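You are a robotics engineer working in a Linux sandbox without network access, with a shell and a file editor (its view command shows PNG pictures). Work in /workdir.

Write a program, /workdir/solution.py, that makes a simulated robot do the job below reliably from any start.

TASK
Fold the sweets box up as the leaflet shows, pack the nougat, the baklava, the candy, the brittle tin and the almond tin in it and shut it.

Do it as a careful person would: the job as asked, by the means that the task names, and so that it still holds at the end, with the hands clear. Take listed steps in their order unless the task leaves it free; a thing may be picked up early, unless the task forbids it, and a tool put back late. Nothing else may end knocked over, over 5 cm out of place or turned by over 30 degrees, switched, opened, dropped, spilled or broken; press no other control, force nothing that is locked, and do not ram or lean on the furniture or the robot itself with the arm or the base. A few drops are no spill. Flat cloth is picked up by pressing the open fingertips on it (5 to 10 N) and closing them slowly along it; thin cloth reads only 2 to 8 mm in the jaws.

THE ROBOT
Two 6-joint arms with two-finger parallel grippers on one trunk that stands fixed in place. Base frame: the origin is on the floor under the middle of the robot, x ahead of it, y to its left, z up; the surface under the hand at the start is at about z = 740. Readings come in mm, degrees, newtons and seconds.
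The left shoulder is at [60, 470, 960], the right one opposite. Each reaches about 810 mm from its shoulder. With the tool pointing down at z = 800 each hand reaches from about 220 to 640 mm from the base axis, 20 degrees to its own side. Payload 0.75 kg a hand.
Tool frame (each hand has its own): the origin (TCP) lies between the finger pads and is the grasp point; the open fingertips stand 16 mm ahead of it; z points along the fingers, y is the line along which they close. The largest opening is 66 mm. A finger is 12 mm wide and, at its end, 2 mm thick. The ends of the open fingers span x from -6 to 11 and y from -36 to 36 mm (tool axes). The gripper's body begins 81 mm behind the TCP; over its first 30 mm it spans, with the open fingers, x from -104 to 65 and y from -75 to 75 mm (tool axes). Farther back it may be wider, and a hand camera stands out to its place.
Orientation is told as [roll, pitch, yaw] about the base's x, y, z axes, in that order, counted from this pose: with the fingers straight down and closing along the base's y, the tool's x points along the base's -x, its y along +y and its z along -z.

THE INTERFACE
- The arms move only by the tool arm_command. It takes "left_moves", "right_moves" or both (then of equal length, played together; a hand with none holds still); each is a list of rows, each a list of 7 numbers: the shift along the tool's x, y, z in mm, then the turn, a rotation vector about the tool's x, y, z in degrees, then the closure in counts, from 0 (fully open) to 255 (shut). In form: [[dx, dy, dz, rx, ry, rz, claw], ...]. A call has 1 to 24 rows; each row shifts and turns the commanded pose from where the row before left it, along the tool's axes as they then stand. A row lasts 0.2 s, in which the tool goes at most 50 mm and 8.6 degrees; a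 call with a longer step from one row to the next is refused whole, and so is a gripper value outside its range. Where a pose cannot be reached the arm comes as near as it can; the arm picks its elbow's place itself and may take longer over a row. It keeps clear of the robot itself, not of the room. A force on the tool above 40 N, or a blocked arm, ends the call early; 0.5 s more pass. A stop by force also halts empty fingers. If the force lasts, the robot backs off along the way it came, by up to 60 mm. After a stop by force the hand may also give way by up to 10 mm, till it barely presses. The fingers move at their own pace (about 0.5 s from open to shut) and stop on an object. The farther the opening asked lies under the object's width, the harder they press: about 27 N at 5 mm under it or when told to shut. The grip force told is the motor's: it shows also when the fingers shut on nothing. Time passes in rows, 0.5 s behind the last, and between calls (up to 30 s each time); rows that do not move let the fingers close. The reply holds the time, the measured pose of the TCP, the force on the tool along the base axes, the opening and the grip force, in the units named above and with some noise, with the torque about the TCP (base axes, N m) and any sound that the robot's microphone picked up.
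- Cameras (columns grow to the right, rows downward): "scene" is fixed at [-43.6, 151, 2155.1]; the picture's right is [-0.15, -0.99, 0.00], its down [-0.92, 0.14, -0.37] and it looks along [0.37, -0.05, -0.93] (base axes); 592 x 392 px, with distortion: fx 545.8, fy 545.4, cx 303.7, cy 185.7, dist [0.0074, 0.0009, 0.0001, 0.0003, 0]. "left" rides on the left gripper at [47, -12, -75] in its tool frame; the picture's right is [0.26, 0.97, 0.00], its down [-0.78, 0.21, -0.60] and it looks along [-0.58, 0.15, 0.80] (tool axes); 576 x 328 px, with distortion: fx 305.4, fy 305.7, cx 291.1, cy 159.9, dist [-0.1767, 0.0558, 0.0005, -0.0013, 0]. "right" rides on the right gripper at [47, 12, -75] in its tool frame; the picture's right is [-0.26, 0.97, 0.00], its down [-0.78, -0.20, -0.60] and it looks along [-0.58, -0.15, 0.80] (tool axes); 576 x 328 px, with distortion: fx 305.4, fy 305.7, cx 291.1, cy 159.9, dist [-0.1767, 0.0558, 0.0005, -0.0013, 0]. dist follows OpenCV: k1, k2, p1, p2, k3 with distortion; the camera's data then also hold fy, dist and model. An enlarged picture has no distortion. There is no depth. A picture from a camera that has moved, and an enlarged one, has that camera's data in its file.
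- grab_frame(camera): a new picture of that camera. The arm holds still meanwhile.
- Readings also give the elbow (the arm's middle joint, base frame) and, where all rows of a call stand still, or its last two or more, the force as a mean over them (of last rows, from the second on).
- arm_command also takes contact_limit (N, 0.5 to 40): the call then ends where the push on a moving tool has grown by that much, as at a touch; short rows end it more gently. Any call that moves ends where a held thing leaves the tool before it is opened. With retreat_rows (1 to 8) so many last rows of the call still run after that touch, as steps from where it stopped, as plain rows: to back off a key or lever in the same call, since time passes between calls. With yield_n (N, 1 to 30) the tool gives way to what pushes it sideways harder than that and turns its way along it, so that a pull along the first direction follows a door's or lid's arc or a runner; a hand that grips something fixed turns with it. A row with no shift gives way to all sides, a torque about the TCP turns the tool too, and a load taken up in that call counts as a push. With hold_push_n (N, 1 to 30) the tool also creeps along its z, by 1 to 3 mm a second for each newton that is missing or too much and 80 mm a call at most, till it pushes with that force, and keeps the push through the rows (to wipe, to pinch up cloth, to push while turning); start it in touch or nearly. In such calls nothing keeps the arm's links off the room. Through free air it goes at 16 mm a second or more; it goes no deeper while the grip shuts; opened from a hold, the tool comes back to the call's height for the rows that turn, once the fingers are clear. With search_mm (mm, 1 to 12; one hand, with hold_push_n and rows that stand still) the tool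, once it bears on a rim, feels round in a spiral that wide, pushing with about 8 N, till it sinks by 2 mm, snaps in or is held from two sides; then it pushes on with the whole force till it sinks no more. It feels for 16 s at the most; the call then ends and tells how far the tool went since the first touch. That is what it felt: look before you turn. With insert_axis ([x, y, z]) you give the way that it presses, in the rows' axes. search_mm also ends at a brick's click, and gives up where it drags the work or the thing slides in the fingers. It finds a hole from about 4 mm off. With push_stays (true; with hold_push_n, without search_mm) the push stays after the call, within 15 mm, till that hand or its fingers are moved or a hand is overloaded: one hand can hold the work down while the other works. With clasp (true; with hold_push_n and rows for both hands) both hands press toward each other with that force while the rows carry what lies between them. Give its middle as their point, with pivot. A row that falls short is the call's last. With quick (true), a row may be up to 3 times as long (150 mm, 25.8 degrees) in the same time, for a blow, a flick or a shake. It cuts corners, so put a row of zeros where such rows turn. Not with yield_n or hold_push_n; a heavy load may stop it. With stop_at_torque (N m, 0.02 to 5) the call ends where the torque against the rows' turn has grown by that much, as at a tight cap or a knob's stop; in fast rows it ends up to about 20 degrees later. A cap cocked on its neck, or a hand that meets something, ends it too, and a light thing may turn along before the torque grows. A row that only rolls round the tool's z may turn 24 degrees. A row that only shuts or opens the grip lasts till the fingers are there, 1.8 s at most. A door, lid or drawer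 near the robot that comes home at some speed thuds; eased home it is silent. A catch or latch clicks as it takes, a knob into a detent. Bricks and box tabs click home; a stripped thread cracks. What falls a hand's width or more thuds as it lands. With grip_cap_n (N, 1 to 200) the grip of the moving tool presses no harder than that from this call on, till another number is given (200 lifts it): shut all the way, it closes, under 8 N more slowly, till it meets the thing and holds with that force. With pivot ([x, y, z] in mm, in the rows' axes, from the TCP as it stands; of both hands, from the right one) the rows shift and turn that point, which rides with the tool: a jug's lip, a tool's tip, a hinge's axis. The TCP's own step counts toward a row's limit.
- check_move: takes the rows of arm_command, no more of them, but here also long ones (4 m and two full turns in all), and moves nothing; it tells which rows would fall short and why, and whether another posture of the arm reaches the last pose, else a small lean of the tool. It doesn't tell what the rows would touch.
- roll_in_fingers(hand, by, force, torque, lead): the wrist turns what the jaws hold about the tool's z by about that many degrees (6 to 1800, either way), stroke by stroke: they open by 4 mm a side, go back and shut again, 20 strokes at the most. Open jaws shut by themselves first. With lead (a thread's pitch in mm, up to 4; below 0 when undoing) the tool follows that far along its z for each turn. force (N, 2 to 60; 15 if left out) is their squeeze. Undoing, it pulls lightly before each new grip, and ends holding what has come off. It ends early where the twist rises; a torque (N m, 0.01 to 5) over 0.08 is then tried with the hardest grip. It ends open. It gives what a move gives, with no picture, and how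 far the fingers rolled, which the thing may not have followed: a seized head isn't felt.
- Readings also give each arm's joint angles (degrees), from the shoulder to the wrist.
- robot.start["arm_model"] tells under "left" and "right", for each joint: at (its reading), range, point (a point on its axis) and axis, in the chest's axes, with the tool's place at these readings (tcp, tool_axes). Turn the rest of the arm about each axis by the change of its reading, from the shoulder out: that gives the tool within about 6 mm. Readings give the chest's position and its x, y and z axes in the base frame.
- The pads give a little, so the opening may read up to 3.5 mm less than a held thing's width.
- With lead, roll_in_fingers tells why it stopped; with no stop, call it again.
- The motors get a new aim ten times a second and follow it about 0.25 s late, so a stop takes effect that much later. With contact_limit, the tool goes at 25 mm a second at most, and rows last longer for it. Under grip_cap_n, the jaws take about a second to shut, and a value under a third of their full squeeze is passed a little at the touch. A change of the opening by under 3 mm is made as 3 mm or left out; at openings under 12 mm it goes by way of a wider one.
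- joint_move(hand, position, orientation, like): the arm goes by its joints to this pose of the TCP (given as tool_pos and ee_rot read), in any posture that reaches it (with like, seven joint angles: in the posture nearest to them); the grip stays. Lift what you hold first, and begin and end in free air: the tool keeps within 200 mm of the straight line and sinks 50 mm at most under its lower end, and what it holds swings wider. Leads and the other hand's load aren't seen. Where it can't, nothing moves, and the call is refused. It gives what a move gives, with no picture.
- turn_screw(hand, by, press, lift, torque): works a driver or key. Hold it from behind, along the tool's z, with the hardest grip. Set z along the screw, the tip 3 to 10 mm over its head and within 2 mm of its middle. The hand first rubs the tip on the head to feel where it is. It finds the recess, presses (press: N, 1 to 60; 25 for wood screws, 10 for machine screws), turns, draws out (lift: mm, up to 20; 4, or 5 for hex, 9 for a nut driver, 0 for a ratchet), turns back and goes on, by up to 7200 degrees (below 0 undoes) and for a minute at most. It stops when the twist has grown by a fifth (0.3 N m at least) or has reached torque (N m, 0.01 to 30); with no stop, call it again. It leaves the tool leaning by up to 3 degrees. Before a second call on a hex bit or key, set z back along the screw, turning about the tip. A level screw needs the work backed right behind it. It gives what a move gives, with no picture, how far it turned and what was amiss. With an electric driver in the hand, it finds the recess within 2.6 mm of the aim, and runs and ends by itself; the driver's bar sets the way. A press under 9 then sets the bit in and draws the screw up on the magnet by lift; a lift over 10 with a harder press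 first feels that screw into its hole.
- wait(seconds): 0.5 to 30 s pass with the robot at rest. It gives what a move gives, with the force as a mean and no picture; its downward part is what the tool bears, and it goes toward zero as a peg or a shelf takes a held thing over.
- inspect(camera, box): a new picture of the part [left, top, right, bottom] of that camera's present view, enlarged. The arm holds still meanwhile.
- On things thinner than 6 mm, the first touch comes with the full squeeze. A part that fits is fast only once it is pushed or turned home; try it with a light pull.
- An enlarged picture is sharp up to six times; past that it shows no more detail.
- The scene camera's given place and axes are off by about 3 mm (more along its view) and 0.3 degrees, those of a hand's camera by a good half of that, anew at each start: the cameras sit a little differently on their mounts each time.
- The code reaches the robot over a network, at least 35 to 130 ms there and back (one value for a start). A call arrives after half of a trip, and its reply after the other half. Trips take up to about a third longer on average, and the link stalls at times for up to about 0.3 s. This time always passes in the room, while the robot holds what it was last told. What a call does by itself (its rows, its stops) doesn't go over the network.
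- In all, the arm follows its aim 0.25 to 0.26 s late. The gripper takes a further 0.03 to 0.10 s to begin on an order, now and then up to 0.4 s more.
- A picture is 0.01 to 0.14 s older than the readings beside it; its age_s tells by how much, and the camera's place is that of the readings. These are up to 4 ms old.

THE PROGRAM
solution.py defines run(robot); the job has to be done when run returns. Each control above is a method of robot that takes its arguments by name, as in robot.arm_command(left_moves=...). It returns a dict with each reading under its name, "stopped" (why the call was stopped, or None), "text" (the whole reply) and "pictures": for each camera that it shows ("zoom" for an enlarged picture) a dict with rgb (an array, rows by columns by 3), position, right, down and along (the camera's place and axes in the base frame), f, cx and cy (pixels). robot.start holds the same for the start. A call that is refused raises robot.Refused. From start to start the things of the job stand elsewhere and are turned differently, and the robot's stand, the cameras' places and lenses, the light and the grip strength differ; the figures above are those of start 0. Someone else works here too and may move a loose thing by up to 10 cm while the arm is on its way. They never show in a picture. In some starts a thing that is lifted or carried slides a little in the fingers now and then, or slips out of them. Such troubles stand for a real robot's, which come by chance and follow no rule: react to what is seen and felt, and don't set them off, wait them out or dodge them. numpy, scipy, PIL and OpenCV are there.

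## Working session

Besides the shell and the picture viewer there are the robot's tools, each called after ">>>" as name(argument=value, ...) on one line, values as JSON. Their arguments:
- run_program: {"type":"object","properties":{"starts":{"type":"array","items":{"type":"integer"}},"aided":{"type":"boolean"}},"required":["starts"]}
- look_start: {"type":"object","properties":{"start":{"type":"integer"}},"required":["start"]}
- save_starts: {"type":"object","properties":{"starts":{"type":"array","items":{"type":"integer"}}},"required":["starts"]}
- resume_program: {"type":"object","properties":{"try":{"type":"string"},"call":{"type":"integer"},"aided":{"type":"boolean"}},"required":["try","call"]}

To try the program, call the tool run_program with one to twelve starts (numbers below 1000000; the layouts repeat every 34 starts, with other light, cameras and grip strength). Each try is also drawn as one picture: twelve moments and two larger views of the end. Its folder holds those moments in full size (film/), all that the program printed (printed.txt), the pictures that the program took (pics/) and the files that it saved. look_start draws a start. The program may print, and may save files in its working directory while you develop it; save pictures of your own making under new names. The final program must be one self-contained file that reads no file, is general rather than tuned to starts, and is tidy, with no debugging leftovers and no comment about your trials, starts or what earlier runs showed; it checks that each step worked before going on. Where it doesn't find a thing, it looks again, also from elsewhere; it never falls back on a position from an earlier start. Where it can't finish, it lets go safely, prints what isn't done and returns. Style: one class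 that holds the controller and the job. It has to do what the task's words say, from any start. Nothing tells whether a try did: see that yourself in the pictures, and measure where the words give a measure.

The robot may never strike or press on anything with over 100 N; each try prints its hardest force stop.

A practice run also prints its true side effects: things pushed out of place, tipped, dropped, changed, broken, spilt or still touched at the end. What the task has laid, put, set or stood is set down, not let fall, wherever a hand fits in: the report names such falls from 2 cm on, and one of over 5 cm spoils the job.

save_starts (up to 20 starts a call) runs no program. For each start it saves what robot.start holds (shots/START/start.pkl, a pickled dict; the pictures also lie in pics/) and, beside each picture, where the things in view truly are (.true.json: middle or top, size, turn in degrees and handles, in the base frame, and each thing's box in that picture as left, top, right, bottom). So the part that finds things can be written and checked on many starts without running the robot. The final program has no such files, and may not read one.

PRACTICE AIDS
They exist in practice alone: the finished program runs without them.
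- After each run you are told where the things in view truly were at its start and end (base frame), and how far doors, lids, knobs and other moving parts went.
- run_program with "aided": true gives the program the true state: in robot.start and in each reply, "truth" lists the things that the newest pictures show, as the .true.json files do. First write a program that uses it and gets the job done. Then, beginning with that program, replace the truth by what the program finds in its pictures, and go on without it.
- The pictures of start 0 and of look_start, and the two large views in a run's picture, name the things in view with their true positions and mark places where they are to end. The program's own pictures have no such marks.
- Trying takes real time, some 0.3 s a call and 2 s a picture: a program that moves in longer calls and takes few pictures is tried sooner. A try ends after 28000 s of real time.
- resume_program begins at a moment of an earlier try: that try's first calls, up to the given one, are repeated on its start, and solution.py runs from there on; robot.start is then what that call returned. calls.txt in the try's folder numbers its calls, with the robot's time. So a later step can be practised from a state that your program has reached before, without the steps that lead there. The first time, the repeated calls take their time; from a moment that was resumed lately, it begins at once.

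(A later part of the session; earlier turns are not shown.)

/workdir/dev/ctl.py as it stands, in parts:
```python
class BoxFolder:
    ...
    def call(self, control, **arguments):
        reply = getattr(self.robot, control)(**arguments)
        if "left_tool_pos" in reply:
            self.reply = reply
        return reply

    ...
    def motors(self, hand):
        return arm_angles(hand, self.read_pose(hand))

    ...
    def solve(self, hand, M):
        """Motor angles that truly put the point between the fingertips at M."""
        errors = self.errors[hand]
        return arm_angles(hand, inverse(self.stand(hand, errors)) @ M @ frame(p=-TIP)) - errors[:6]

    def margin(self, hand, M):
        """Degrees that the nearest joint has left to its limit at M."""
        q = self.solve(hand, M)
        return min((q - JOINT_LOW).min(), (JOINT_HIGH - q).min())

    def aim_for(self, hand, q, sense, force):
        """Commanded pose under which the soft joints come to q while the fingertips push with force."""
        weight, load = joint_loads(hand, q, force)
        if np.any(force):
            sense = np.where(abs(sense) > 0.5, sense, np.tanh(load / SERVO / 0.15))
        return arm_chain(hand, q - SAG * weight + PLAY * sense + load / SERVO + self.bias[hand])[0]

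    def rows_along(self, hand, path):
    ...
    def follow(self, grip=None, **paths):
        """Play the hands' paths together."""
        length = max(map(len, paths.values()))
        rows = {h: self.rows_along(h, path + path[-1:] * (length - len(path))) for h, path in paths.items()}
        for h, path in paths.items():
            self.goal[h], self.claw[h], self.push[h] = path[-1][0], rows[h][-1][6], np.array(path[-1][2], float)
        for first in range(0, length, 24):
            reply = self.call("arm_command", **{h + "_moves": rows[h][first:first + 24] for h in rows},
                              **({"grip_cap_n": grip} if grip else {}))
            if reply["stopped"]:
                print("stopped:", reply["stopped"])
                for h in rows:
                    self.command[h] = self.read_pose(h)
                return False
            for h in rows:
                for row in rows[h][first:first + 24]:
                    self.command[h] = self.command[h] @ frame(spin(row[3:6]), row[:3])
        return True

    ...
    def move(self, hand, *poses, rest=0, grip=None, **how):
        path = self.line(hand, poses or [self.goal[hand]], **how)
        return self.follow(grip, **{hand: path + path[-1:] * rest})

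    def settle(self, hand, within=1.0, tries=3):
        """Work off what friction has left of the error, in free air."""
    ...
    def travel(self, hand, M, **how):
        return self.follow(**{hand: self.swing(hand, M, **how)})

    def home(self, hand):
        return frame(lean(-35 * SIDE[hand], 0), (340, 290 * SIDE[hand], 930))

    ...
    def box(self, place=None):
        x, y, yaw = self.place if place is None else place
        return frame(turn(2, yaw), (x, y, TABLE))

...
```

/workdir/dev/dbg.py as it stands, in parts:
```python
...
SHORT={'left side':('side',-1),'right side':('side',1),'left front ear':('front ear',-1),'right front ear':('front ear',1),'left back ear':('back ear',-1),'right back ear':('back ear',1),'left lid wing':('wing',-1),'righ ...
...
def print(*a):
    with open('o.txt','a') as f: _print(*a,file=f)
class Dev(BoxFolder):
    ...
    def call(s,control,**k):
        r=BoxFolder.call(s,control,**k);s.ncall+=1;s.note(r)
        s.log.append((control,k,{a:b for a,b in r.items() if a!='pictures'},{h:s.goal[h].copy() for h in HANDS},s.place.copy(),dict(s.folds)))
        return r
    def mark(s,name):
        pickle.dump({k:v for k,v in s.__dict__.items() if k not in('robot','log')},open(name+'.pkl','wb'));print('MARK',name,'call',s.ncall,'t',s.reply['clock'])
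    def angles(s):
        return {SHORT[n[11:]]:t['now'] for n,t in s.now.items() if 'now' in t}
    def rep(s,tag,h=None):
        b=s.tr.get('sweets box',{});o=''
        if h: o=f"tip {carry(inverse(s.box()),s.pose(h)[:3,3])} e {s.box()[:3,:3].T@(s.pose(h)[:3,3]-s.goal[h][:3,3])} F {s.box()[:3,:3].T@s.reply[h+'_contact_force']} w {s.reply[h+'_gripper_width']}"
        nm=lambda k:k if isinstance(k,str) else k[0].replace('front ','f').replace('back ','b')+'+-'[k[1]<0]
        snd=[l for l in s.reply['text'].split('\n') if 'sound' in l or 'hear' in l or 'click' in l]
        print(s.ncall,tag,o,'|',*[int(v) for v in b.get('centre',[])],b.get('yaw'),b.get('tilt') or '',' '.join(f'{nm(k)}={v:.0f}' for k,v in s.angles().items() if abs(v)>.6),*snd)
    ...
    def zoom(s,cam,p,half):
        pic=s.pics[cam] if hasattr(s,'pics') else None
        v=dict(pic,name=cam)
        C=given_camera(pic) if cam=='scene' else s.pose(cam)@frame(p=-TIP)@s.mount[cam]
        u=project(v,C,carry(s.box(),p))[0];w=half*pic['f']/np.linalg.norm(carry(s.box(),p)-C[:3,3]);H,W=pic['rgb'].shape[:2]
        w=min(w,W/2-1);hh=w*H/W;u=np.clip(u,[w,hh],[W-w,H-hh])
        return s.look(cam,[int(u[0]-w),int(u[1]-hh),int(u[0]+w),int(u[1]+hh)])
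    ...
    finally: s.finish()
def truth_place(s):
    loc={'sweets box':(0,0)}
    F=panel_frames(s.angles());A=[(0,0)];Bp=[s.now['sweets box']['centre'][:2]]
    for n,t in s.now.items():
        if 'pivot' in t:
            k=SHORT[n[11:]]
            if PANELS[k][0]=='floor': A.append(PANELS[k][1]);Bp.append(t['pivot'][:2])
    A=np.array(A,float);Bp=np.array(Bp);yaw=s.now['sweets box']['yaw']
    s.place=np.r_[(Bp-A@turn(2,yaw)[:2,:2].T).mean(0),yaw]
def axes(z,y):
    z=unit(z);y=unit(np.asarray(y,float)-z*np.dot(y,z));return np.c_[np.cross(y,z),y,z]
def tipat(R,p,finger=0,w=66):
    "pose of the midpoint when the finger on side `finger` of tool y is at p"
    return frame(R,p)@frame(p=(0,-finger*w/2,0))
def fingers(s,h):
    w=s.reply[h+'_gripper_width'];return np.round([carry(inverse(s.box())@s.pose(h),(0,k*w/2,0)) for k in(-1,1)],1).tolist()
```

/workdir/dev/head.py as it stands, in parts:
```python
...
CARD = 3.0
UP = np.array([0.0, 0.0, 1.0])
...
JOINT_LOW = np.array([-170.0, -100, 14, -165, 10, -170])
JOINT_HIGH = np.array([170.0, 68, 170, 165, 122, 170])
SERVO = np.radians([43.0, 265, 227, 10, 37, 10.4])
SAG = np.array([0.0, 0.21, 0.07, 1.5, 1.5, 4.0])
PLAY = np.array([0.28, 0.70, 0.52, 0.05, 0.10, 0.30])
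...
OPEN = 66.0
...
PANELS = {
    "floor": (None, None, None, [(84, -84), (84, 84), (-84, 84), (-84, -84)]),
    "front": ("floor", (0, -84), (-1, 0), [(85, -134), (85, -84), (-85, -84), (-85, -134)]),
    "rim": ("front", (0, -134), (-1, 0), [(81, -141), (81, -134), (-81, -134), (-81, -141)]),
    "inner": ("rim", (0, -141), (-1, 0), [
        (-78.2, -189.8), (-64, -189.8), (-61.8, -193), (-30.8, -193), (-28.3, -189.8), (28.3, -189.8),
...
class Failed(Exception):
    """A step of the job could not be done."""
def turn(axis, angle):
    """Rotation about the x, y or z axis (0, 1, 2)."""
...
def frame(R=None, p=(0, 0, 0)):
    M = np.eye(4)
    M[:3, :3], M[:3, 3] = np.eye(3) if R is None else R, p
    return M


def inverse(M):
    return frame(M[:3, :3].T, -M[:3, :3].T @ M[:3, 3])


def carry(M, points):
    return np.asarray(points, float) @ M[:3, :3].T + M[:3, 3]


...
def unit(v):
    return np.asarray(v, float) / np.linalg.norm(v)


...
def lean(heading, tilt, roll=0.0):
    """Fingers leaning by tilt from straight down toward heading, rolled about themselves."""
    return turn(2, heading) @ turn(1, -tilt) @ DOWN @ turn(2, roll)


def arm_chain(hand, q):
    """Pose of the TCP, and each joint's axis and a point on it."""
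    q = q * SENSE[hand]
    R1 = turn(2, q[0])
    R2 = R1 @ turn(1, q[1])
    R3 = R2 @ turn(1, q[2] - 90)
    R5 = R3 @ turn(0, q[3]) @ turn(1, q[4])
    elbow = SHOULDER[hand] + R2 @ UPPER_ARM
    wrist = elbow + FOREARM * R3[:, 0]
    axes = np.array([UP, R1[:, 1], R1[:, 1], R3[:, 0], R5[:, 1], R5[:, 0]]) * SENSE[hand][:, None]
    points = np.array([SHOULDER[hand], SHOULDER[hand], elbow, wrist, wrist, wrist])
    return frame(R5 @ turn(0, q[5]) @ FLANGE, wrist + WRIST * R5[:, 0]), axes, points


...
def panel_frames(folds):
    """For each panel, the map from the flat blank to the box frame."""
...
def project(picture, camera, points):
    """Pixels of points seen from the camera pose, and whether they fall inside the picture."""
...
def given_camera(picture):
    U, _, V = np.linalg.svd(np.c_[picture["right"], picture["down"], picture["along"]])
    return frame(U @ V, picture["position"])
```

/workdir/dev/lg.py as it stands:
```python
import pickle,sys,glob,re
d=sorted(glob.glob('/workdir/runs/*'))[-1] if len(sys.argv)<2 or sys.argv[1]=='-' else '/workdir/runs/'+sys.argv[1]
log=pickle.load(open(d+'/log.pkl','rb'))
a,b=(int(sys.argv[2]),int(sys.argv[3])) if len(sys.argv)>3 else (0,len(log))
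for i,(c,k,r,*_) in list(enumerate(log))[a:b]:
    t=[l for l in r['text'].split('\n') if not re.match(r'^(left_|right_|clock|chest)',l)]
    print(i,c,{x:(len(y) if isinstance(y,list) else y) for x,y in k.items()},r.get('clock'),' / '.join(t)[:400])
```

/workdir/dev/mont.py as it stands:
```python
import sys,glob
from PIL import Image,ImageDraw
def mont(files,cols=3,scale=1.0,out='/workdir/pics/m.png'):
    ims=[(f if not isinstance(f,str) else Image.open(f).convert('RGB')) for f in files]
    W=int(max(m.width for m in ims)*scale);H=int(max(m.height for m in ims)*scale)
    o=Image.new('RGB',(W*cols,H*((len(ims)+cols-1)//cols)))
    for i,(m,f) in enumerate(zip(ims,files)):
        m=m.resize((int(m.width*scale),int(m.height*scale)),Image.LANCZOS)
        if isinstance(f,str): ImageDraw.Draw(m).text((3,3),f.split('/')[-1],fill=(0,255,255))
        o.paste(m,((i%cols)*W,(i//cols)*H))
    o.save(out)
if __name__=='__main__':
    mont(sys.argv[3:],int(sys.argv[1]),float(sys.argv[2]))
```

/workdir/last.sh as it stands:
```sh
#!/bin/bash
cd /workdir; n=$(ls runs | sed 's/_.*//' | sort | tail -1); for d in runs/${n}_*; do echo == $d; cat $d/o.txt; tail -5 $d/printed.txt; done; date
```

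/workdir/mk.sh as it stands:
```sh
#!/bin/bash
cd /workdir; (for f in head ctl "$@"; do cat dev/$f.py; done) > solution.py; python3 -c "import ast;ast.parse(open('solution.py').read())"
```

```bash
cd /workdir && ./last.sh; python3 dev/lg.py | grep -v "allow a turn about the tool's z of: .[-0-9., ]*.$" ; python3 dev/lg.py | grep reach;  d=$(ls -d runs/* | tail -1); python3 dev/mont.py 2 1 $d/pics/*zoom.png
```

```text
== runs/016_start11
46 L [[-114.9, 63.1, 25.8], [-142.9, 65.2, 15.3]] tip [-128.9   64.2   20.5] e [-4.8  2.2 12.9] F [-0.9  3.3  1.2] w 30.0 | 433 7 741 2.0  
53 R [[-71.4, -69.2, 3.6], [-134.9, -68.9, 0.9]] 9.6 tip [-103.1  -69.1    2.2] e [ 0.3 -1.1  0.5] F [-1.  -9.2 21.1] w 63.6 | 433 7 742 2.0  
54 R [[-71.6, -69.2, 3.6], [-134.1, -70.6, 11.2]] 9.7 tip [-102.8  -69.9    7.4] e [ 0.4 -1.9  0.4] F [-2.6 -7.6 21.7] w 63.0 | 432 8 741 3.0  side-=12
55 L [[-97.4, 74.1, 18.2], [-125.9, 76.3, 7.0]] tip [-111.7   75.2   12.6] e [ 3.9 13.2  3.6] F [-6.2  7.3 -3.5] w 30.7 | 437 4 742 1.0 1 side-=12 front=1 back=-1
57 L [[-82.7, 71.4, 34.2], [-110.9, 74.0, 22.2]] tip [-96.8  72.7  28.2] e [17.  10.7 12.5] F [-5.5  6.5 -6.4] w 30.7 | 449 -4 748 -4.0 4 fear-=4 side-=12 front=4 back=-2 lid=-1
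57 R [[-66.7, -71.7, 4.8], [-126.0, -70.6, 12.3]] 9.7 tip [-96.3 -71.2   8.5] e [ 6.9 -3.2  1.5] F [ 1.3 -3.7 20.1] w 59.8 | 449 -4 748 -4.0 4 fear-=4 side-=12 front=4 back=-2 lid=-1
MARK under call 57 t 82.8
58 L30 [[-81.4, 70.2, 41.0], [-109.6, 73.1, 28.8]] tip [-95.5  71.6  34.9] e [14.4  9.6 12. ] F [-4.9  4.9 -5.9] w 30.9 | 449 -5 751 -4.0 7 fear-=6 side-=13 front=7 back=-2 lid=-1
60 L40 [[-74.0, 68.3, 50.6], [-100.9, 71.2, 38.6]] tip [-87.5  69.7  44.6] e [17.6  7.7 14.4] F [-5.6  4.2 -6. ] w 29.6 | 451 -5 741 -5.0  bear-=1
61 L50 [[-70.8, 69.0, 53.4], [-97.5, 72.4, 41.6]] tip [-84.1  70.7  47.5] e [15.   8.7 11. ] F [-7.   5.2 -8.6] w 29.4 | 451 -5 741 -5.0  bear-=1
62 L60 [[-67.2, 69.4, 56.0], [-93.9, 72.9, 44.2]] tip [-80.5  71.1  50.1] e [11.6  9.1  8.4] F [-11.    7.  -11.5] w 29.4 | 452 -5 742 -5.0  bear-=1
63 L68 [[-64.1, 69.1, 57.8], [-90.8, 73.0, 46.1]] tip [-77.5  71.   52. ] e [8.5 9.  7. ] F [-13.4   8.8  -8.6] w 29.4 | 453 -6 742 -5.0  bear-=1
MARK end call 64 t 89.9
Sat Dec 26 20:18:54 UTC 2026
16 inspect {'camera': 'scene', 'box': 4} None 5.94 times; it has an f, cx and cy of its own
24 inspect {'camera': 'scene', 'box': 4} None 5.94 times; it has an f, cx and cy of its own
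1 arm_command {'left_moves': 24} 63.5 left hand out of reach, approached as far as the arm can: row 24 (row 24: joint 6 at its end (1 is at the shoulder); short by 12.0 mm and 1.0 degrees) / left joints allow a turn about the tool's z of: [350.0, 0.0]
2 arm_command {'left_moves': 1} 64.3 left hand out of reach, approached as far as the arm can: row 1 (row 1: joint 6 at its end (1 is at the shoulder); short by 12.0 mm and 1.0 degrees) / left joints allow a turn about the tool's z of: [350.0, 0.0]
```

View /workdir/pics/m.png

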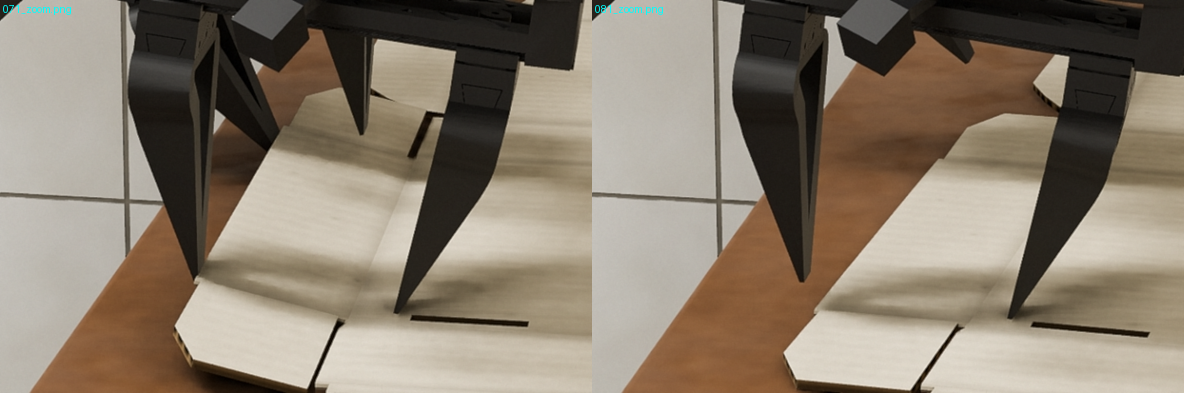

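```bash
cd /workdir && python3 - <<'E'
s=open('dev/ctl.py').read()
s=s.replace('''            if reply["stopped"]:
                print("stopped:", reply["stopped"])''','''            if reply["stopped"] or "out of reach" in reply["text"]:
                print("stopped:", reply["stopped"] or [line for line in reply["text"].split("\\n") if "reach" in line])''')
open('dev/ctl.py','w').write(s)
E
cat > dev/e1.py <<'E'
STATE='011_start11/held.pkl'
def exp(s):
    B=s.box()
    s.move('left',frame(p=30*UP)@s.goal['left']);s.travel('left',s.home('left'))
    def Rx(tau,sg): return axes((np.sin(np.radians(tau)),0,-np.cos(np.radians(tau))),(sg,0,0))
    sr=-1;h='right'
    F=lambda x,z,tau,w=66:B@tipat(Rx(tau,sr),(x,-10,z),sr,w)
    s.travel(h,F(-74,20,3.));s.settle(h)
    s.move(h,F(-74,4,3.),step=3);s.rep(f'R {fingers(s,h)}',h)
    s.move(h,F(-74,3.,2.5),force=(0,0,-12,0));s.rep(f'R {fingers(s,h)}',h)
    s.move(h,F(-75,3.,2.5,59),force=(0,0,-22,18*sr),opening=20,grip=22,rest=4);s.rep(f'R {fingers(s,h)} {s.reply[h+"_finger_force"]}',h)
    x=fingers(s,h)[0][0];w=s.reply[h+'_gripper_width']
    for a in (8,12,15,18,21,24,28,34,40):
        s.move(h,F(x,3.,2.5-a,w),force=(0,0,-22,w/2*sr),step=4);s.rep(f'R {a} {fingers(s,h)} {s.reply[h+"_finger_force"]} {s.reply[h+"_torque"]}',h)
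        if a in(15,40): s.zoom('scene',(-110,0,20),90)
    s.move(h,F(x,15,2.5-a,66),opening=66,grip=200,rest=2);s.rep(f'R {fingers(s,h)}',h)
    s.call('wait',seconds=3);s.rep('wait')
E
./mk.sh dbg e1
```

```text
(no output)
```

>>> resume_program(try="011_start11", call=39, aided=true)

```text
start 11: the program ran to its end; ended at 84 s after 21 calls; force stops 1, the hardest at 40 N; side effects: none; picture: runs/017_start11/film.png
truly, at the start (base frame, mm): sweets box middle [406.0, 5.0, 741.0], turned 2.0 degrees; nougat middle [379.0, 410.0, 750.0], turned -50.0 degrees; sweets box inside top [406.0, 7.0, 743.0], turned 2.0 degrees; baklava middle [578.0, 377.0, 750.0], turned 137.0 degrees; candy middle [650.0, 348.0, 750.0], turned -89.0 degrees; brittle tin middle [679.0, -324.0, 750.0], turned 46.0 degrees; almond tin middle [353.0, -310.0, 750.0], turned 44.0 degrees; sweets box left front ear middle [301.0, -109.0, 741.0], turned to -0.0 degrees (shut 90.0, open 0.0); sweets box front wall middle [410.0, -104.0, 741.0], turned to -0.0 degrees (shut 90.0, open 0.0); sweets box left side middle [297.0, 1.0, 741.0], turned to 0.0 degrees (shut 90.0, open 0.0); sweets box wall top middle [411.0, -132.0, 741.0], turned to -0.0 degrees (shut 90.0, open 0.0); sweets box inner wall middle [412.0, -160.0, 741.0], turned to -0.0 degrees (shut 90.0, open 0.0); sweets box right front ear middle [519.0, -101.0, 741.0], turned to -0.0 degrees (shut 90.0, open 0.0); sweets box left back ear middle [293.0, 110.0, 741.0], turned to 0.0 degrees (shut 90.0, open 0.0); sweets box right side middle [515.0, 9.0, 741.0], turned to 0.0 degrees (shut 90.0, open 0.0); sweets box back wall middle [402.0, 114.0, 741.0], turned to -0.0 degrees (shut 90.0, open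 0.0)
truly, at the end (base frame, mm): sweets box middle [437.0, 8.0, 741.0], turned 3.0 degrees; nougat middle [379.0, 410.0, 750.0], turned -50.0 degrees; sweets box inside top [437.0, 10.0, 743.0], turned 3.0 degrees; baklava middle [578.0, 377.0, 750.0], turned 137.0 degrees; candy middle [650.0, 348.0, 750.0], turned -89.0 degrees; brittle tin middle [679.0, -324.0, 750.0], turned 46.0 degrees; almond tin middle [353.0, -310.0, 750.0], turned 44.0 degrees; sweets box left side middle [328.0, 3.0, 744.0], turned to 6.4 degrees (shut 90.0, open 0.0); sweets box left front ear middle [334.0, -107.0, 744.0], turned to -0.0 degrees (shut 90.0, open 0.0); sweets box left back ear middle [323.0, 111.0, 744.0], turned to 0.1 degrees (shut 90.0, open 0.0); sweets box front wall middle [443.0, -101.0, 742.0], turned to 0.3 degrees (shut 90.0, open 0.0); sweets box back wall middle [431.0, 117.0, 742.0], turned to 0.2 degrees (shut 90.0, open 0.0); sweets box wall top middle [444.0, -129.0, 742.0], turned to -0.0 degrees (shut 90.0, open 0.0); sweets box inner wall middle [446.0, -157.0, 742.0], turned to -0.0 degrees (shut 90.0, open 0.0); sweets box left lid wing middle [327.0, 219.0, 742.0], turned to 0.1 degrees (shut 90.0, open 0.0); sweets box right side middle [546.0, 14.0, 742.0], turned to 0.2 degrees (shut 90.0, open 0.0)
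truly, parts that move: sweets box left front ear turns from 90 (shut) to 0 (open) degrees: -0 at the start, -0 to -0 on the way, -0 at the end; sweets box front wall turns from 90 (shut) to 0 (open) degrees: -0 at the start, -0 to 0.3 on the way, 0.3 at the end; sweets box left side turns from 90 (shut) to 0 (open) degrees: 0 at the start, 0 to 25.6 on the way, 6.4 at the end; sweets box wall top turns from 90 (shut) to 0 (open) degrees: -0 at the start, -0 to -0 on the way, -0 at the end; sweets box inner wall turns from 90 (shut) to 0 (open) degrees: -0 at the start, -0 to -0 on the way, -0 at the end; sweets box right front ear turns from 90 (shut) to 0 (open) degrees: -0 at the start, -0 to -0 on the way, -0 at the end; sweets box left back ear turns from 90 (shut) to 0 (open) degrees: 0 at the start, 0 to 0.1 on the way, 0.1 at the end; sweets box right side turns from 90 (shut) to 0 (open) degrees: 0 at the start, 0 to 0.2 on the way, 0.2 at the end
```

```bash
cd /workdir && ./last.sh
```

```text
== runs/017_start11
45 R [[-73.3, -11.4, 4.6], [-139.1, -11.5, 1.1]] tip [-106.2  -11.4    2.8] e [ 0.8 -1.4  0.5] F [-3.9 -4.9  3.6] w 65.9 | 433 7 741 2.0  
46 R [[-73.3, -11.3, 4.0], [-139.1, -11.3, 0.9]] tip [-106.2  -11.3    2.4] e [ 0.8 -1.3  0.9] F [-3.  -4.6 17.1] w 65.9 | 433 7 741 2.0  
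47 R [[-77.7, -10.6, 3.3], [-135.9, -10.7, 1.4]] 19.6 tip [-106.8  -10.6    2.4] e [-2.3 -0.6  0.6] F [-2.9 -5.1 24.3] w 58.2 | 431 6 741 2.0  side-=1
48 R 8 [[-77.5, -10.7, 3.2], [-135.3, -10.8, 8.3]] 18.8 [-0.17, -0.8, -0.11] tip [-106.4  -10.7    5.7] e [ 0.2 -0.7 -0.1] F [-2.9 -3.1 21.8] w 58.0 | 431 6 741 2.0  side-=9
49 R 12 [[-85.3, -10.0, 3.6], [-134.6, -10.7, 11.5]] 17.8 [-0.08, -0.66, -0.07] tip [-110.   -10.3    7.5] e [-3.6 -0.3 -0.3] F [-6.6 -4.7 23.2] w 50.0 | 431 6 741 2.0  side-=12
50 R 15 [[-85.7, -10.0, 3.5], [-134.1, -10.9, 13.1]] 18.2 [-0.06, -0.64, -0.31] tip [-109.9  -10.5    8.3] e [-3.8 -0.5 -1. ] F [-7.6 -5.3 23.4] w 49.4 | 431 6 741 2.0  side-=14
52 R 18 [[-85.7, -9.9, 3.5], [-133.5, -10.9, 14.6]] 18.0 [-0.08, -0.71, -0.52] tip [-109.6  -10.4    9. ] e [-3.8 -0.4 -1.7] F [-8.4 -4.5 23.1] w 49.1 | 431 6 741 2.0  side-=16
53 R 21 [[-85.1, -10.0, 3.5], [-132.3, -11.2, 16.9]] 17.1 [-0.05, -0.65, -0.5] tip [-108.7  -10.6   10.2] e [-3.4 -0.6 -2. ] F [-9.7 -5.8 24.6] w 49.1 | 432 7 741 2.0  side-=19
54 R 24 [[-86.4, -9.5, 3.6], [-131.7, -11.1, 18.3]] 18.1 [-0.09, -0.62, -0.46] tip [-109.   -10.3   10.9] e [-4.3 -0.3 -2.8] F [-10.1  -4.3  24.1] w 47.7 | 432 7 741 3.0  side-=21
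55 R 28 [[-85.9, -9.6, 3.9], [-130.4, -11.3, 20.8]] 17.9 [-0.06, -0.61, -0.25] tip [-108.2  -10.4   12.3] e [-4.2 -0.4 -3.2] F [-11.6  -4.8  26.3] w 47.7 | 432 7 741 3.0  side-=24
stopped: ['right hand out of reach, approached as far as the arm can: row 2 (row 2: joint 2 at its end (1 is at the shoulder); short by 4.0 mm and 2.0 degrees)']
56 R 34 [[-85.8, -9.4, 3.7], [-129.9, -11.0, 21.9]] 17.7 [0.1, -0.61, 0.09] tip [-107.9  -10.2   12.8] e [-5.4 -0.2 -5.4] F [-9.5 -2.7 25.7] w 47.7 | 432 7 741 3.0  side-=25
stopped: ['right hand out of reach, approached as far as the arm can: row 1 (row 1: joint 2 at its end (1 is at the shoulder); short by 43.0 mm and 7.0 degrees)']
57 R 40 [[-85.9, -9.3, 3.7], [-129.8, -11.0, 22.2]] 17.8 [0.09, -0.54, 0.05] tip [-107.8  -10.1   13. ] e [-7.  -0.1 -7.7] F [-9.1  0.6 25.5] w 47.7 | 432 7 741 3.0  side-=26
stopped: stopped in row 2 (right hand): the force on the tool passed its limit at 40 N (the readings are from after the stop); the commanded pose is now the measured one
59 R [[-82.1, -9.1, 6.4], [-137.3, -11.4, 30.3]] tip [-109.7  -10.2   18.4] e [ -5.8  -0.2 -16.7] F [-4.8 -6.1  1.3] w 60.1 | 437 8 741 3.0  side-=6
60 wait  | 437 8 741 3.0  side-=6
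MARK end call 60 t 83.6
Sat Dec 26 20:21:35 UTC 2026
```

```bash
cd /workdir && cat > dev/top.py <<'E'
import sys,pickle,json
exec(open('/workdir/dev/head.py').read())
tiles=[];k=0.3
for st in range(24):
    S=pickle.load(open(f'/workdir/shots/{st}/start.pkl','rb'));p=S['pictures']['scene']
    xs=np.arange(850,100,-1/k);ys=np.arange(600,-600,-1/k)
    G=np.stack([*np.meshgrid(xs,ys,indexing='ij'),np.full((len(xs),len(ys)),741.)],-1)
    px,seen=project(p,given_camera(p),G)
    im=cv2.remap(np.asarray(p['rgb']),px[...,0].astype('f4'),px[...,1].astype('f4'),cv2.INTER_LINEAR)[...,::-1].copy()
    for x in range(200,800,100):
        r=int((850-x)*k);im[r,::6]=(0,255,0) if x!=300 else (0,0,255)
    im[::6,180]=(0,255,0)
    T=json.load(open(f'/workdir/shots/{st}/pics/000_scene.true.json'));T=T if isinstance(T,list) else T['things']
    b=[t for t in T if t['name']=='sweets box']
    cv2.putText(im,f"{st} {b[0]['centre'][:2] if b else ''} {b[0]['yaw'] if b else ''}".replace('.0',''),(2,12),0,0.42,(0,255,255),1)
    tiles.append(im)
cv2.imwrite('/workdir/pics/m.png',np.vstack([np.hstack(tiles[i:i+4]) for i in range(0,24,4)]))
E
python3 dev/top.py
```

```text
(no output)
```

View /workdir/pics/m.png

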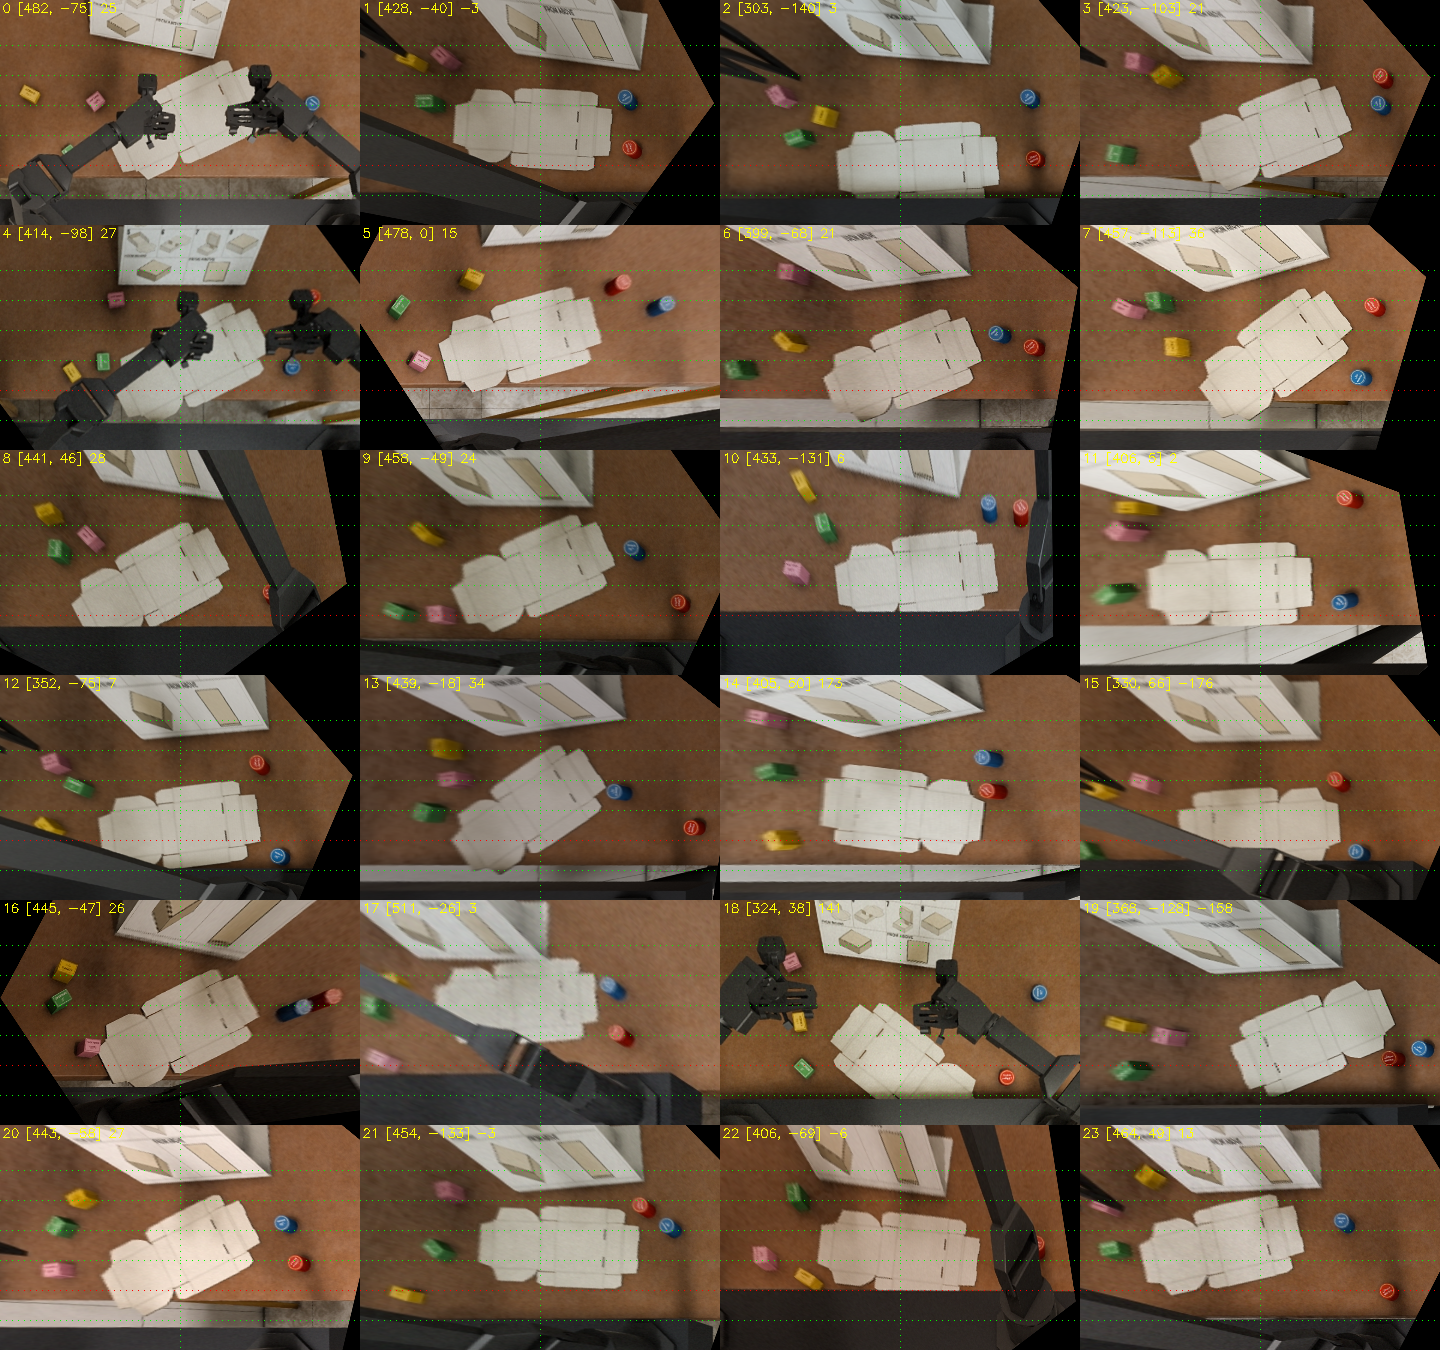

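```bash
cd /workdir && cat > dev/piv.py <<'E'
import json,glob
exec(open('/workdir/dev/head.py').read())
from collections import defaultdict
D=defaultdict(list)
for f in glob.glob('/workdir/shots/*/pics/000_scene.true.json'):
    T=json.load(open(f));T=T if isinstance(T,list) else T['things'];T={t['name']:t for t in T}
    if 'sweets box' not in T: continue
    b=T['sweets box'];R=turn(2,b['yaw'])
    for n,t in T.items():
        if 'pivot' in t:
            for k in('pivot','centre'): D[n[11:],k].append((R.T@(np.array(t[k])-b['centre']))[:2])
print({k:np.round(np.mean(v,0),1).tolist() for k,v in D.items()})
E
python3 dev/piv.py
```

```text
{('left front ear', 'pivot'): [-109.6, -80.9], ('left front ear', 'centre'): [-108.8, -110.0], ('left side', 'pivot'): [-84.0, 0.1], ('left side', 'centre'): [-109.2, -0.0], ('front wall', 'pivot'): [0.4, -83.9], ('front wall', 'centre'): [0.2, -109.3], ('wall top', 'pivot'): [0.4, -134.0], ('wall top', 'centre'): [0.3, -137.5], ('inner wall', 'pivot'): [0.3, -140.7], ('inner wall', 'centre'): [0.5, -165.5], ('lid', 'pivot'): [-0.1, 134.2], ('lid', 'centre'): [-0.3, 213.4], ('lid flap', 'pivot'): [-0.5, 292.1], ('lid flap', 'centre'): [-0.6, 312.8], ('left back ear', 'pivot'): [-109.8, 80.7], ('left back ear', 'centre'): [-109.2, 108.6], ('right lid wing', 'pivot'): [79.3, 213.6], ('right lid wing', 'centre'): [98.5, 216.8], ('left lid wing', 'pivot'): [-79.9, 213.3], ('left lid wing', 'centre'): [-99.2, 216.5], ('back wall', 'pivot'): [-0.1, 84.2], ('back wall', 'centre'): [-0.1, 109.4], ('right back ear', 'pivot'): [109.5, 81.0], ('right back ear', 'centre'): [108.9, 109.2], ('right side', 'pivot'): [83.9, 0.4], ('right side', 'centre'): [109.3, 0.4], ('right front ear', 'pivot'): [109.9, -80.1], ('right front ear', 'centre'): [109.3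, -109.6]}
```

```bash
cd /workdir && python3 - <<'E'
s=open('dev/dbg.py').read()
i=s.index('def truth_place');j=s.index('def axes')
s=s[:i]+'''PIV={'front':(0,-84),'rim':(0,-134),'inner':(0,-140.8),'back':(0,84),'lid':(0,134.2),'flap':(0,292.2)}
for _s in(1,-1): PIV.update({('side',_s):(84*_s,0),('front ear',_s):(109.7*_s,-80.8),('back ear',_s):(109.7*_s,80.8),('wing',_s):(79.6*_s,213.4)})
def truth_place(s):
    s.folds.update(s.angles());F=panel_frames(s.folds);A=[(0,0)];P=[s.now['sweets box']['centre'][:2]] if 'sweets box' in s.now else []
    if not P: A=[]
    known=s.angles()
    for n,t in s.now.items():
        if 'pivot' in t:
            k=SHORT[n[11:]];p=PANELS[k][0];ok=True
            while p!='floor': ok&=p in known;p=PANELS[p][0]
            if ok: A.append(carry(F[PANELS[k][0]],(*PIV[k],1.5))[:2]);P.append(t['pivot'][:2])
    A=np.array(A,float);P=np.array(P,float)
    if len(A)<3: print('few truth');return
    a,p=A-A.mean(0),P-P.mean(0);yaw=np.degrees(np.arctan2((a[:,0]*p[:,1]-a[:,1]*p[:,0]).sum(),(a*p).sum()))
    s.place=np.r_[(P-A@turn(2,yaw)[:2,:2].T).mean(0),yaw]
'''+s[j:]
s=s.replace('''def axes(z,y):
    z=unit(z);y=unit(np.asarray(y,float)-z*np.dot(y,z));return np.c_[np.cross(y,z),y,z]
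''','')
open('dev/dbg.py','w').write(s)
s=open('dev/head.py').read()
s=s.replace('''def arm_chain(hand, q):''','''def axes(z, y):
    """Orientation whose fingers point along z and close as nearly along y as they can."""
    z = unit(z)
    y = unit(y - z * np.dot(y, z))
    return np.c_[np.cross(y, z), y, z]


def sin(angle):
    return np.sin(np.radians(angle))


def cos(angle):
    return np.cos(np.radians(angle))


def arm_chain(hand, q):''')
open('dev/head.py','w').write(s)
E
cat > dev/job.py <<'E'

    # ------------------------------------------------------------------ the card

    def width(self, hand):
        return self.reply[hand + "_gripper_width"]

    def handed(self, hand, poses):
        """+1 or -1: whether the poses suit the wrist better as they are or with the fingers swapped."""
        return max((1, -1), key=lambda s: min(self.margin(hand, M @ frame(np.diag([s, s, 1]))) for M in poses))

    def drag(self, hand, at, place):
        """Slide the blank to a place, with both open fingertips pressed on it at a point."""
        def grips(heading):
            return [self.box(p) @ frame(lean(heading, 0), (*at, CARD)) for p in (self.place, place)]

        A, B = max(map(grips, range(0, 360, 15)), key=lambda g: min(self.margin(hand, M) for M in g)
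                   - 0.1 * abs(self.solve(hand, g[0])[5] - self.motors(hand)[5]))
        self.travel(hand, frame(p=15 * UP) @ A, opening=OPEN)
        self.move(hand, A, step=4)
        self.move(hand, B, step=8, force=(0, 0, -6), rest=2)
        self.move(hand, frame(p=20 * UP) @ B, step=10)

    def crease(self, name, along):
        """Frame of a crease on the table: x runs out over the flat panel, y along the crease."""
        _, point, axis, _ = PANELS[name]
        axis = np.r_[axis, 0.0]
        return self.box() @ frame(np.c_[np.cross(UP, axis), -axis, UP], np.r_[point, 0] + along * abs(axis))

    def pinch(self, hand, name, along, height, roll, grip=16, press=20):
        """One stroke: one fingertip pins the crease, the other takes the edge, and the hand rolls inward."""
        C = self.crease(name, along)
        s = self.handed(hand, [C @ frame(axes((sin(a), 0, -cos(a)), (1, 0, 0)), (25, 0, 0)) for a in (0, roll)])

        def pose(x, z, angle, width):
            return C @ frame(axes((sin(angle), 0, -cos(angle)), (s, 0, 0)), (x, 0, z)) @ frame(p=(0, s * width / 2, 0))

        angle = self.folds.get(name, 0)
        width = height * cos(angle) + 4
        wide, level = min(OPEN, width + 12), -np.degrees(np.arctan2(2.6, max(width, 40)))
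        top = pose(-2.5, 12 + height * sin(angle), level, width)
        if np.linalg.norm(self.goal[hand][:3, 3] - top[:3, 3]) > 70:
            self.travel(hand, top, opening=wide)
        else:
            self.move(hand, top, opening=wide, step=8)
        self.settle(hand)
        self.move(hand, pose(-2.5, CARD + 1, level, width), step=5)
        self.move(hand, pose(-2.5, CARD, level, width), force=(0, 0, -0.6 * press, 0))
        self.rep('down', hand)
        self.move(hand, force=(0, 0, -press, -0.3 * s * width), opening=0, grip=grip, rest=4)
        width = self.width(hand)
        x = carry(inverse(C) @ self.pose(hand), (0, -s * width / 2, 0))[0]
        self.rep(f'shut x {x:.1f} g {self.reply[hand+"_finger_force"]}', hand)
        self.move(hand, pose(x, CARD, level + roll, width), force=(0, 0, -press, -s * width / 2), step=5, rest=1)
        self.rep(f'roll {np.degrees(np.arccos(-self.pose(hand)[2,2])):.1f}', hand)
        self.zoom('scene', carry(inverse(self.box()) @ C, (0, 0, 20)), 90)
        self.move(hand, pose(x, CARD, level + max(0, roll - 20), width), force=(0, 0, -press / 2, -s * width / 2), step=7)
        self.rep('back', hand)
        self.move(hand, pose(x, CARD + 3, level + max(0, roll - 20), width), opening=min(OPEN, width + 20), grip=200, rest=2)
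        self.rep('free', hand)
E
cat > dev/e1.py <<'E'
STATE='011_start11/held.pkl'
def exp(s):
    s.move('left',frame(p=30*UP)@s.goal['left']);s.travel('left',s.home('left'));truth_place(s)
    s.drag('right',(0,20),(395,-95,0));truth_place(s);print(s.place);s.mark('drag')
    for roll in (40,45,35):
        s.pinch('right',('side',-1),0,50,roll);truth_place(s);print(s.place)
    s.call('wait',seconds=5);s.rep('wait')
E
./mk.sh job dbg e1
```

```text
(no output)
```

>>> resume_program(try="011_start11", call=39, aided=true)

```text
start 11: the program ran to its end; ended at 111 s after 40 calls; force stops 1, the hardest at 42 N; side effects: none; picture: runs/018_start11/film.png
truly, at the start (base frame, mm): sweets box middle [406.0, 5.0, 741.0], turned 2.0 degrees; nougat middle [379.0, 410.0, 750.0], turned -50.0 degrees; sweets box inside top [406.0, 7.0, 743.0], turned 2.0 degrees; baklava middle [578.0, 377.0, 750.0], turned 137.0 degrees; candy middle [650.0, 348.0, 750.0], turned -89.0 degrees; brittle tin middle [679.0, -324.0, 750.0], turned 46.0 degrees; almond tin middle [353.0, -310.0, 750.0], turned 44.0 degrees; sweets box left front ear middle [301.0, -109.0, 741.0], turned to -0.0 degrees (shut 90.0, open 0.0); sweets box front wall middle [410.0, -104.0, 741.0], turned to -0.0 degrees (shut 90.0, open 0.0); sweets box left side middle [297.0, 1.0, 741.0], turned to 0.0 degrees (shut 90.0, open 0.0); sweets box wall top middle [411.0, -132.0, 741.0], turned to -0.0 degrees (shut 90.0, open 0.0); sweets box inner wall middle [412.0, -160.0, 741.0], turned to -0.0 degrees (shut 90.0, open 0.0); sweets box right front ear middle [519.0, -101.0, 741.0], turned to -0.0 degrees (shut 90.0, open 0.0); sweets box left back ear middle [293.0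, 110.0, 741.0], turned to 0.0 degrees (shut 90.0, open 0.0); sweets box right side middle [515.0, 9.0, 741.0], turned to 0.0 degrees (shut 90.0, open 0.0); sweets box back wall middle [402.0, 114.0, 741.0], turned to -0.0 degrees (shut 90.0, open 0.0)
truly, at the end (base frame, mm): sweets box middle [464.0, -1.0, 741.0], turned 6.0 degrees; sweets box inside top [464.0, 1.0, 743.0], turned 6.0 degrees; baklava middle [578.0, 377.0, 750.0], turned 137.0 degrees; candy middle [650.0, 348.0, 750.0], turned -89.0 degrees; brittle tin middle [679.0, -324.0, 750.0], turned 46.0 degrees; almond tin middle [353.0, -310.0, 750.0], turned 44.0 degrees; sweets box left side middle [356.0, -12.0, 747.0], turned to 13.7 degrees (shut 90.0, open 0.0); sweets box left back ear middle [345.0, 96.0, 747.0], turned to 0.1 degrees (shut 90.0, open 0.0); sweets box left front ear middle [368.0, -122.0, 747.0], turned to -0.0 degrees (shut 90.0, open 0.0); sweets box back wall middle [453.0, 108.0, 741.0], turned to 0.0 degrees (shut 90.0, open 0.0); sweets box front wall middle [475.0, -110.0, 742.0], turned to 0.2 degrees (shut 90.0, open 0.0); sweets box wall top middle [478.0, -138.0, 742.0], turned to -0.0 degrees (shut 90.0, open 0.0); sweets box left lid wing middle [344.0, 204.0, 742.0], turned to 0.1 degrees (shut 90.0, open 0.0); sweets box inner wall middle [481.0, -166.0, 742.0], turned to -0.0 degrees (shut 90.0, open 0.0); sweets box lid flap middle [432.0, 310.0, 741.0], turned to 0.0 degrees (shut 90.0, open 0.0); sweets box right side middle [573.0, 10.0, 742.0], turned to 0.4 degrees (shut 90.0, open 0.0)
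truly, parts that move: sweets box left front ear turns from 90 (shut) to 0 (open) degrees: -0 at the start, -0 to -0 on the way, -0 at the end; sweets box front wall turns from 90 (shut) to 0 (open) degrees: -0 at the start, -0 to 0.5 on the way, 0.2 at the end; sweets box left side turns from 90 (shut) to 0 (open) degrees: 0 at the start, 0 to 33.7 on the way, 13.7 at the end; sweets box wall top turns from 90 (shut) to 0 (open) degrees: -0 at the start, -0 to -0 on the way, -0 at the end; sweets box inner wall turns from 90 (shut) to 0 (open) degrees: -0 at the start, -0 to -0 on the way, -0 at the end; sweets box right front ear turns from 90 (shut) to 0 (open) degrees: -0 at the start, -0 to -0 on the way, -0 at the end; sweets box left back ear turns from 90 (shut) to 0 (open) degrees: 0 at the start, 0 to 0.1 on the way, 0.1 at the end; sweets box right side turns from 90 (shut) to 0 (open) degrees: 0 at the start, 0 to 0.4 on the way, 0.4 at the end
```

```bash
cd /workdir && ./last.sh;  d=$(ls -d runs/* | tail -1); python3 dev/mont.py 3 0.8 $d/pics/*zoom.png
```

```text
== runs/018_start11
stopped: ['right hand out of reach, approached as far as the arm can: row 13 (row 13: joint 2 at its end (1 is at the shoulder); short by 12.0 mm and 0.0 degrees)']
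stopped: ['right hand out of reach, approached as far as the arm can: row 1 (row 1: joint 2 at its end (1 is at the shoulder); short by 11.0 mm and 1.0 degrees)']
stopped: ['right hand out of reach, approached as far as the arm can: row 1 (row 1: joint 2 at its end (1 is at the shoulder); short by 24.0 mm and 2.0 degrees)']
[432.9   5.9   2.4]
MARK drag call 45 t 66.8
51 down tip [-108.1    0.1    2.4] e [0.3 0.1 0.7] F [-0.2 -2.3 13.4] w 65.7 | 433 6 741 2.0  
52 shut x -2.0 g 16.2 tip [-108.8    0.1    2. ] e [-0.3  0.1  0.3] F [ 3.8  3.8 23.5] w 53.5 | 429 5 741 2.0  
stopped: ['right hand out of reach, approached as far as the arm can: row 7 (row 7: joint 2 at its end (1 is at the shoulder); short by 4.0 mm and 3.0 degrees)']
53 roll 21.1 tip [-108.4   -0.3   12.1] e [-5.1 -0.3 -7.1] F [-3.6  5.1 22. ] w 48.1 | 430 6 741 3.0  side-=23
stopped: ['right hand out of reach, approached as far as the arm can: row 1 (row 1: joint 2 at its end (1 is at the shoulder); short by 19.0 mm and 7.0 degrees)']
55 back tip [-108.4   -0.4   12.1] e [-0.8 -0.4  1.1] F [-5.2  4.3 23.3] w 48.1 | 430 6 741 3.0  side-=23
56 free tip [-108.4   -0.    13.5] e [-0.8 -0.  -0.4] F [-2.4  6.1 14.1] w 64.5 | 437 6 741 2.0  side-=7
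[437.1   5.9   2.4]
62 down tip [-92.8 -11.3   2.2] e [ 15.5 -11.3   0.5] F [-0.4 -1.7 28.9] w 65.9 | 455 -5 742 3.0  side-=7
63 shut x -18.8 g 16.0 tip [-91.4 -11.1   2. ] e [ 16.8 -11.1   0.3] F [-1.9 -4.8 33.2] w 52.5 | 452 -5 741 3.0  side-=7
stopped: ['right hand out of reach, approached as far as the arm can: row 6 (row 6: joint 2 at its end (1 is at the shoulder); short by 8.0 mm and 4.0 degrees)']
64 roll 16.8 tip [-86.4 -10.6  10.6] e [ -1.7 -10.6 -10.1] F [-11.3  -5.2  34.7] w 51.4 | 454 -2 741 5.0  side-=28
stopped: ['right hand out of reach, approached as far as the arm can: row 1 (row 1: joint 2 at its end (1 is at the shoulder); short by 3.0 mm and 6.0 degrees)']
66 back tip [-87.4 -10.3  11.4] e [  2.1 -10.3  -1.5] F [-1.9  4.3 31.3] w 48.9 | 455 -2 741 5.0  side-=30
stopped: stopped in row 2 (right hand): the force on the tool passed its limit at 42 N (the readings are from after the stop); the commanded pose is now the measured one
67 free tip [-90.7  -9.2  16.2] e [-1.1 -9.2  0.3] F [-2.1 -2.9  0.4] w 65.9 | 458 -1 741 5.0  side-=10
[458.   -0.5   4.9]
73 down tip [-110.7    1.5    2.2] e [-2.6  1.5  0.5] F [ 1.5  2.7 12.7] w 65.1 | 461 1 741 5.0  side-=10
74 shut x 0.6 g 16.6 tip [-108.3    1.3    2.1] e [-0.2  1.3  0.4] F [-0.5 -0.5 17.1] w 47.5 | 457 0 742 5.0  side-=10
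75 roll 21.5 tip [-105.8   -8.9   12.7] e [-1.1 -8.9 -2.9] F [ 2.7  8.6 17.3] w 46.0 | 458 -5 741 7.0  side-=34
77 back tip [-106.    -2.6   11.2] e [ 1.8 -2.6  3.2] F [3.1 1.9 5. ] w 35.5 | 464 -1 741 6.0  side-=24
78 free tip [-110.8    1.5   11.9] e [-3.   1.5  0.8] F [-1.2 -0.7 -0.5] w 65.9 | 464 -1 741 6.0  side-=14
[464.2  -1.4   5.8]
79 wait  | 464 -1 741 6.0  side-=14
MARK end call 79 t 110.6
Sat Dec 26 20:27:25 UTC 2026
```

View /workdir/pics/m.png

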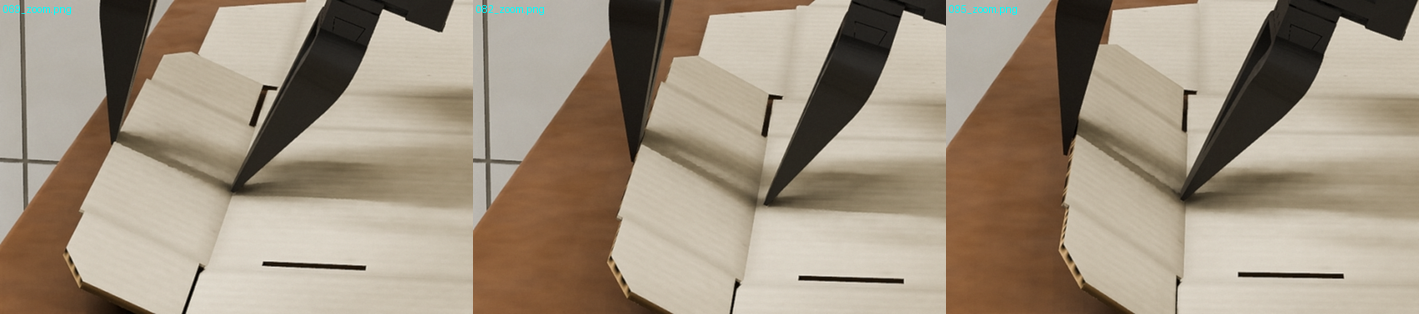

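```bash
cd /workdir && python3 - <<'E'
s=open('dev/ctl.py').read()
s=s.replace('''        return arm_chain(hand, q - SAG * weight + PLAY * sense + load / SERVO + self.bias[hand])[0]
''','''        q = q - SAG * weight + PLAY * sense + load / SERVO + self.bias[hand]
        if (q < JOINT_LOW - 2).any() or (q > JOINT_HIGH + 2).any():
            raise Failed(f"the {hand} hand cannot reach where it has to go {q}")
        return arm_chain(hand, q)[0]
''')
open('dev/ctl.py','w').write(s)
s=open('dev/job.py').read()
s=s.replace('''        def grips(heading):
            return [self.box(p) @ frame(lean(heading, 0), (*at, CARD)) for p in (self.place, place)]

        A, B = max(map(grips, range(0, 360, 15)), key=lambda g: min(self.margin(hand, M) for M in g)
                   - 0.1 * abs(self.solve(hand, g[0])[5] - self.motors(hand)[5]))
''','''        options = [[self.box(p) @ frame(lean(heading, tilt), (*at, CARD)) for p in (self.place, place)]
                   for heading in range(0, 360, 15) for tilt in (0, 15, 30)]
        A, B = max(options, key=lambda g: min(25, *(self.margin(hand, M) for M in g)) - 30 * (1 + g[0][2, 2])
                   - 0.03 * abs(self.solve(hand, g[0])[5] - self.motors(hand)[5]))
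''')
open('dev/job.py','w').write(s)
E
./mk.sh job dbg e1
```

```text
(no output)
```

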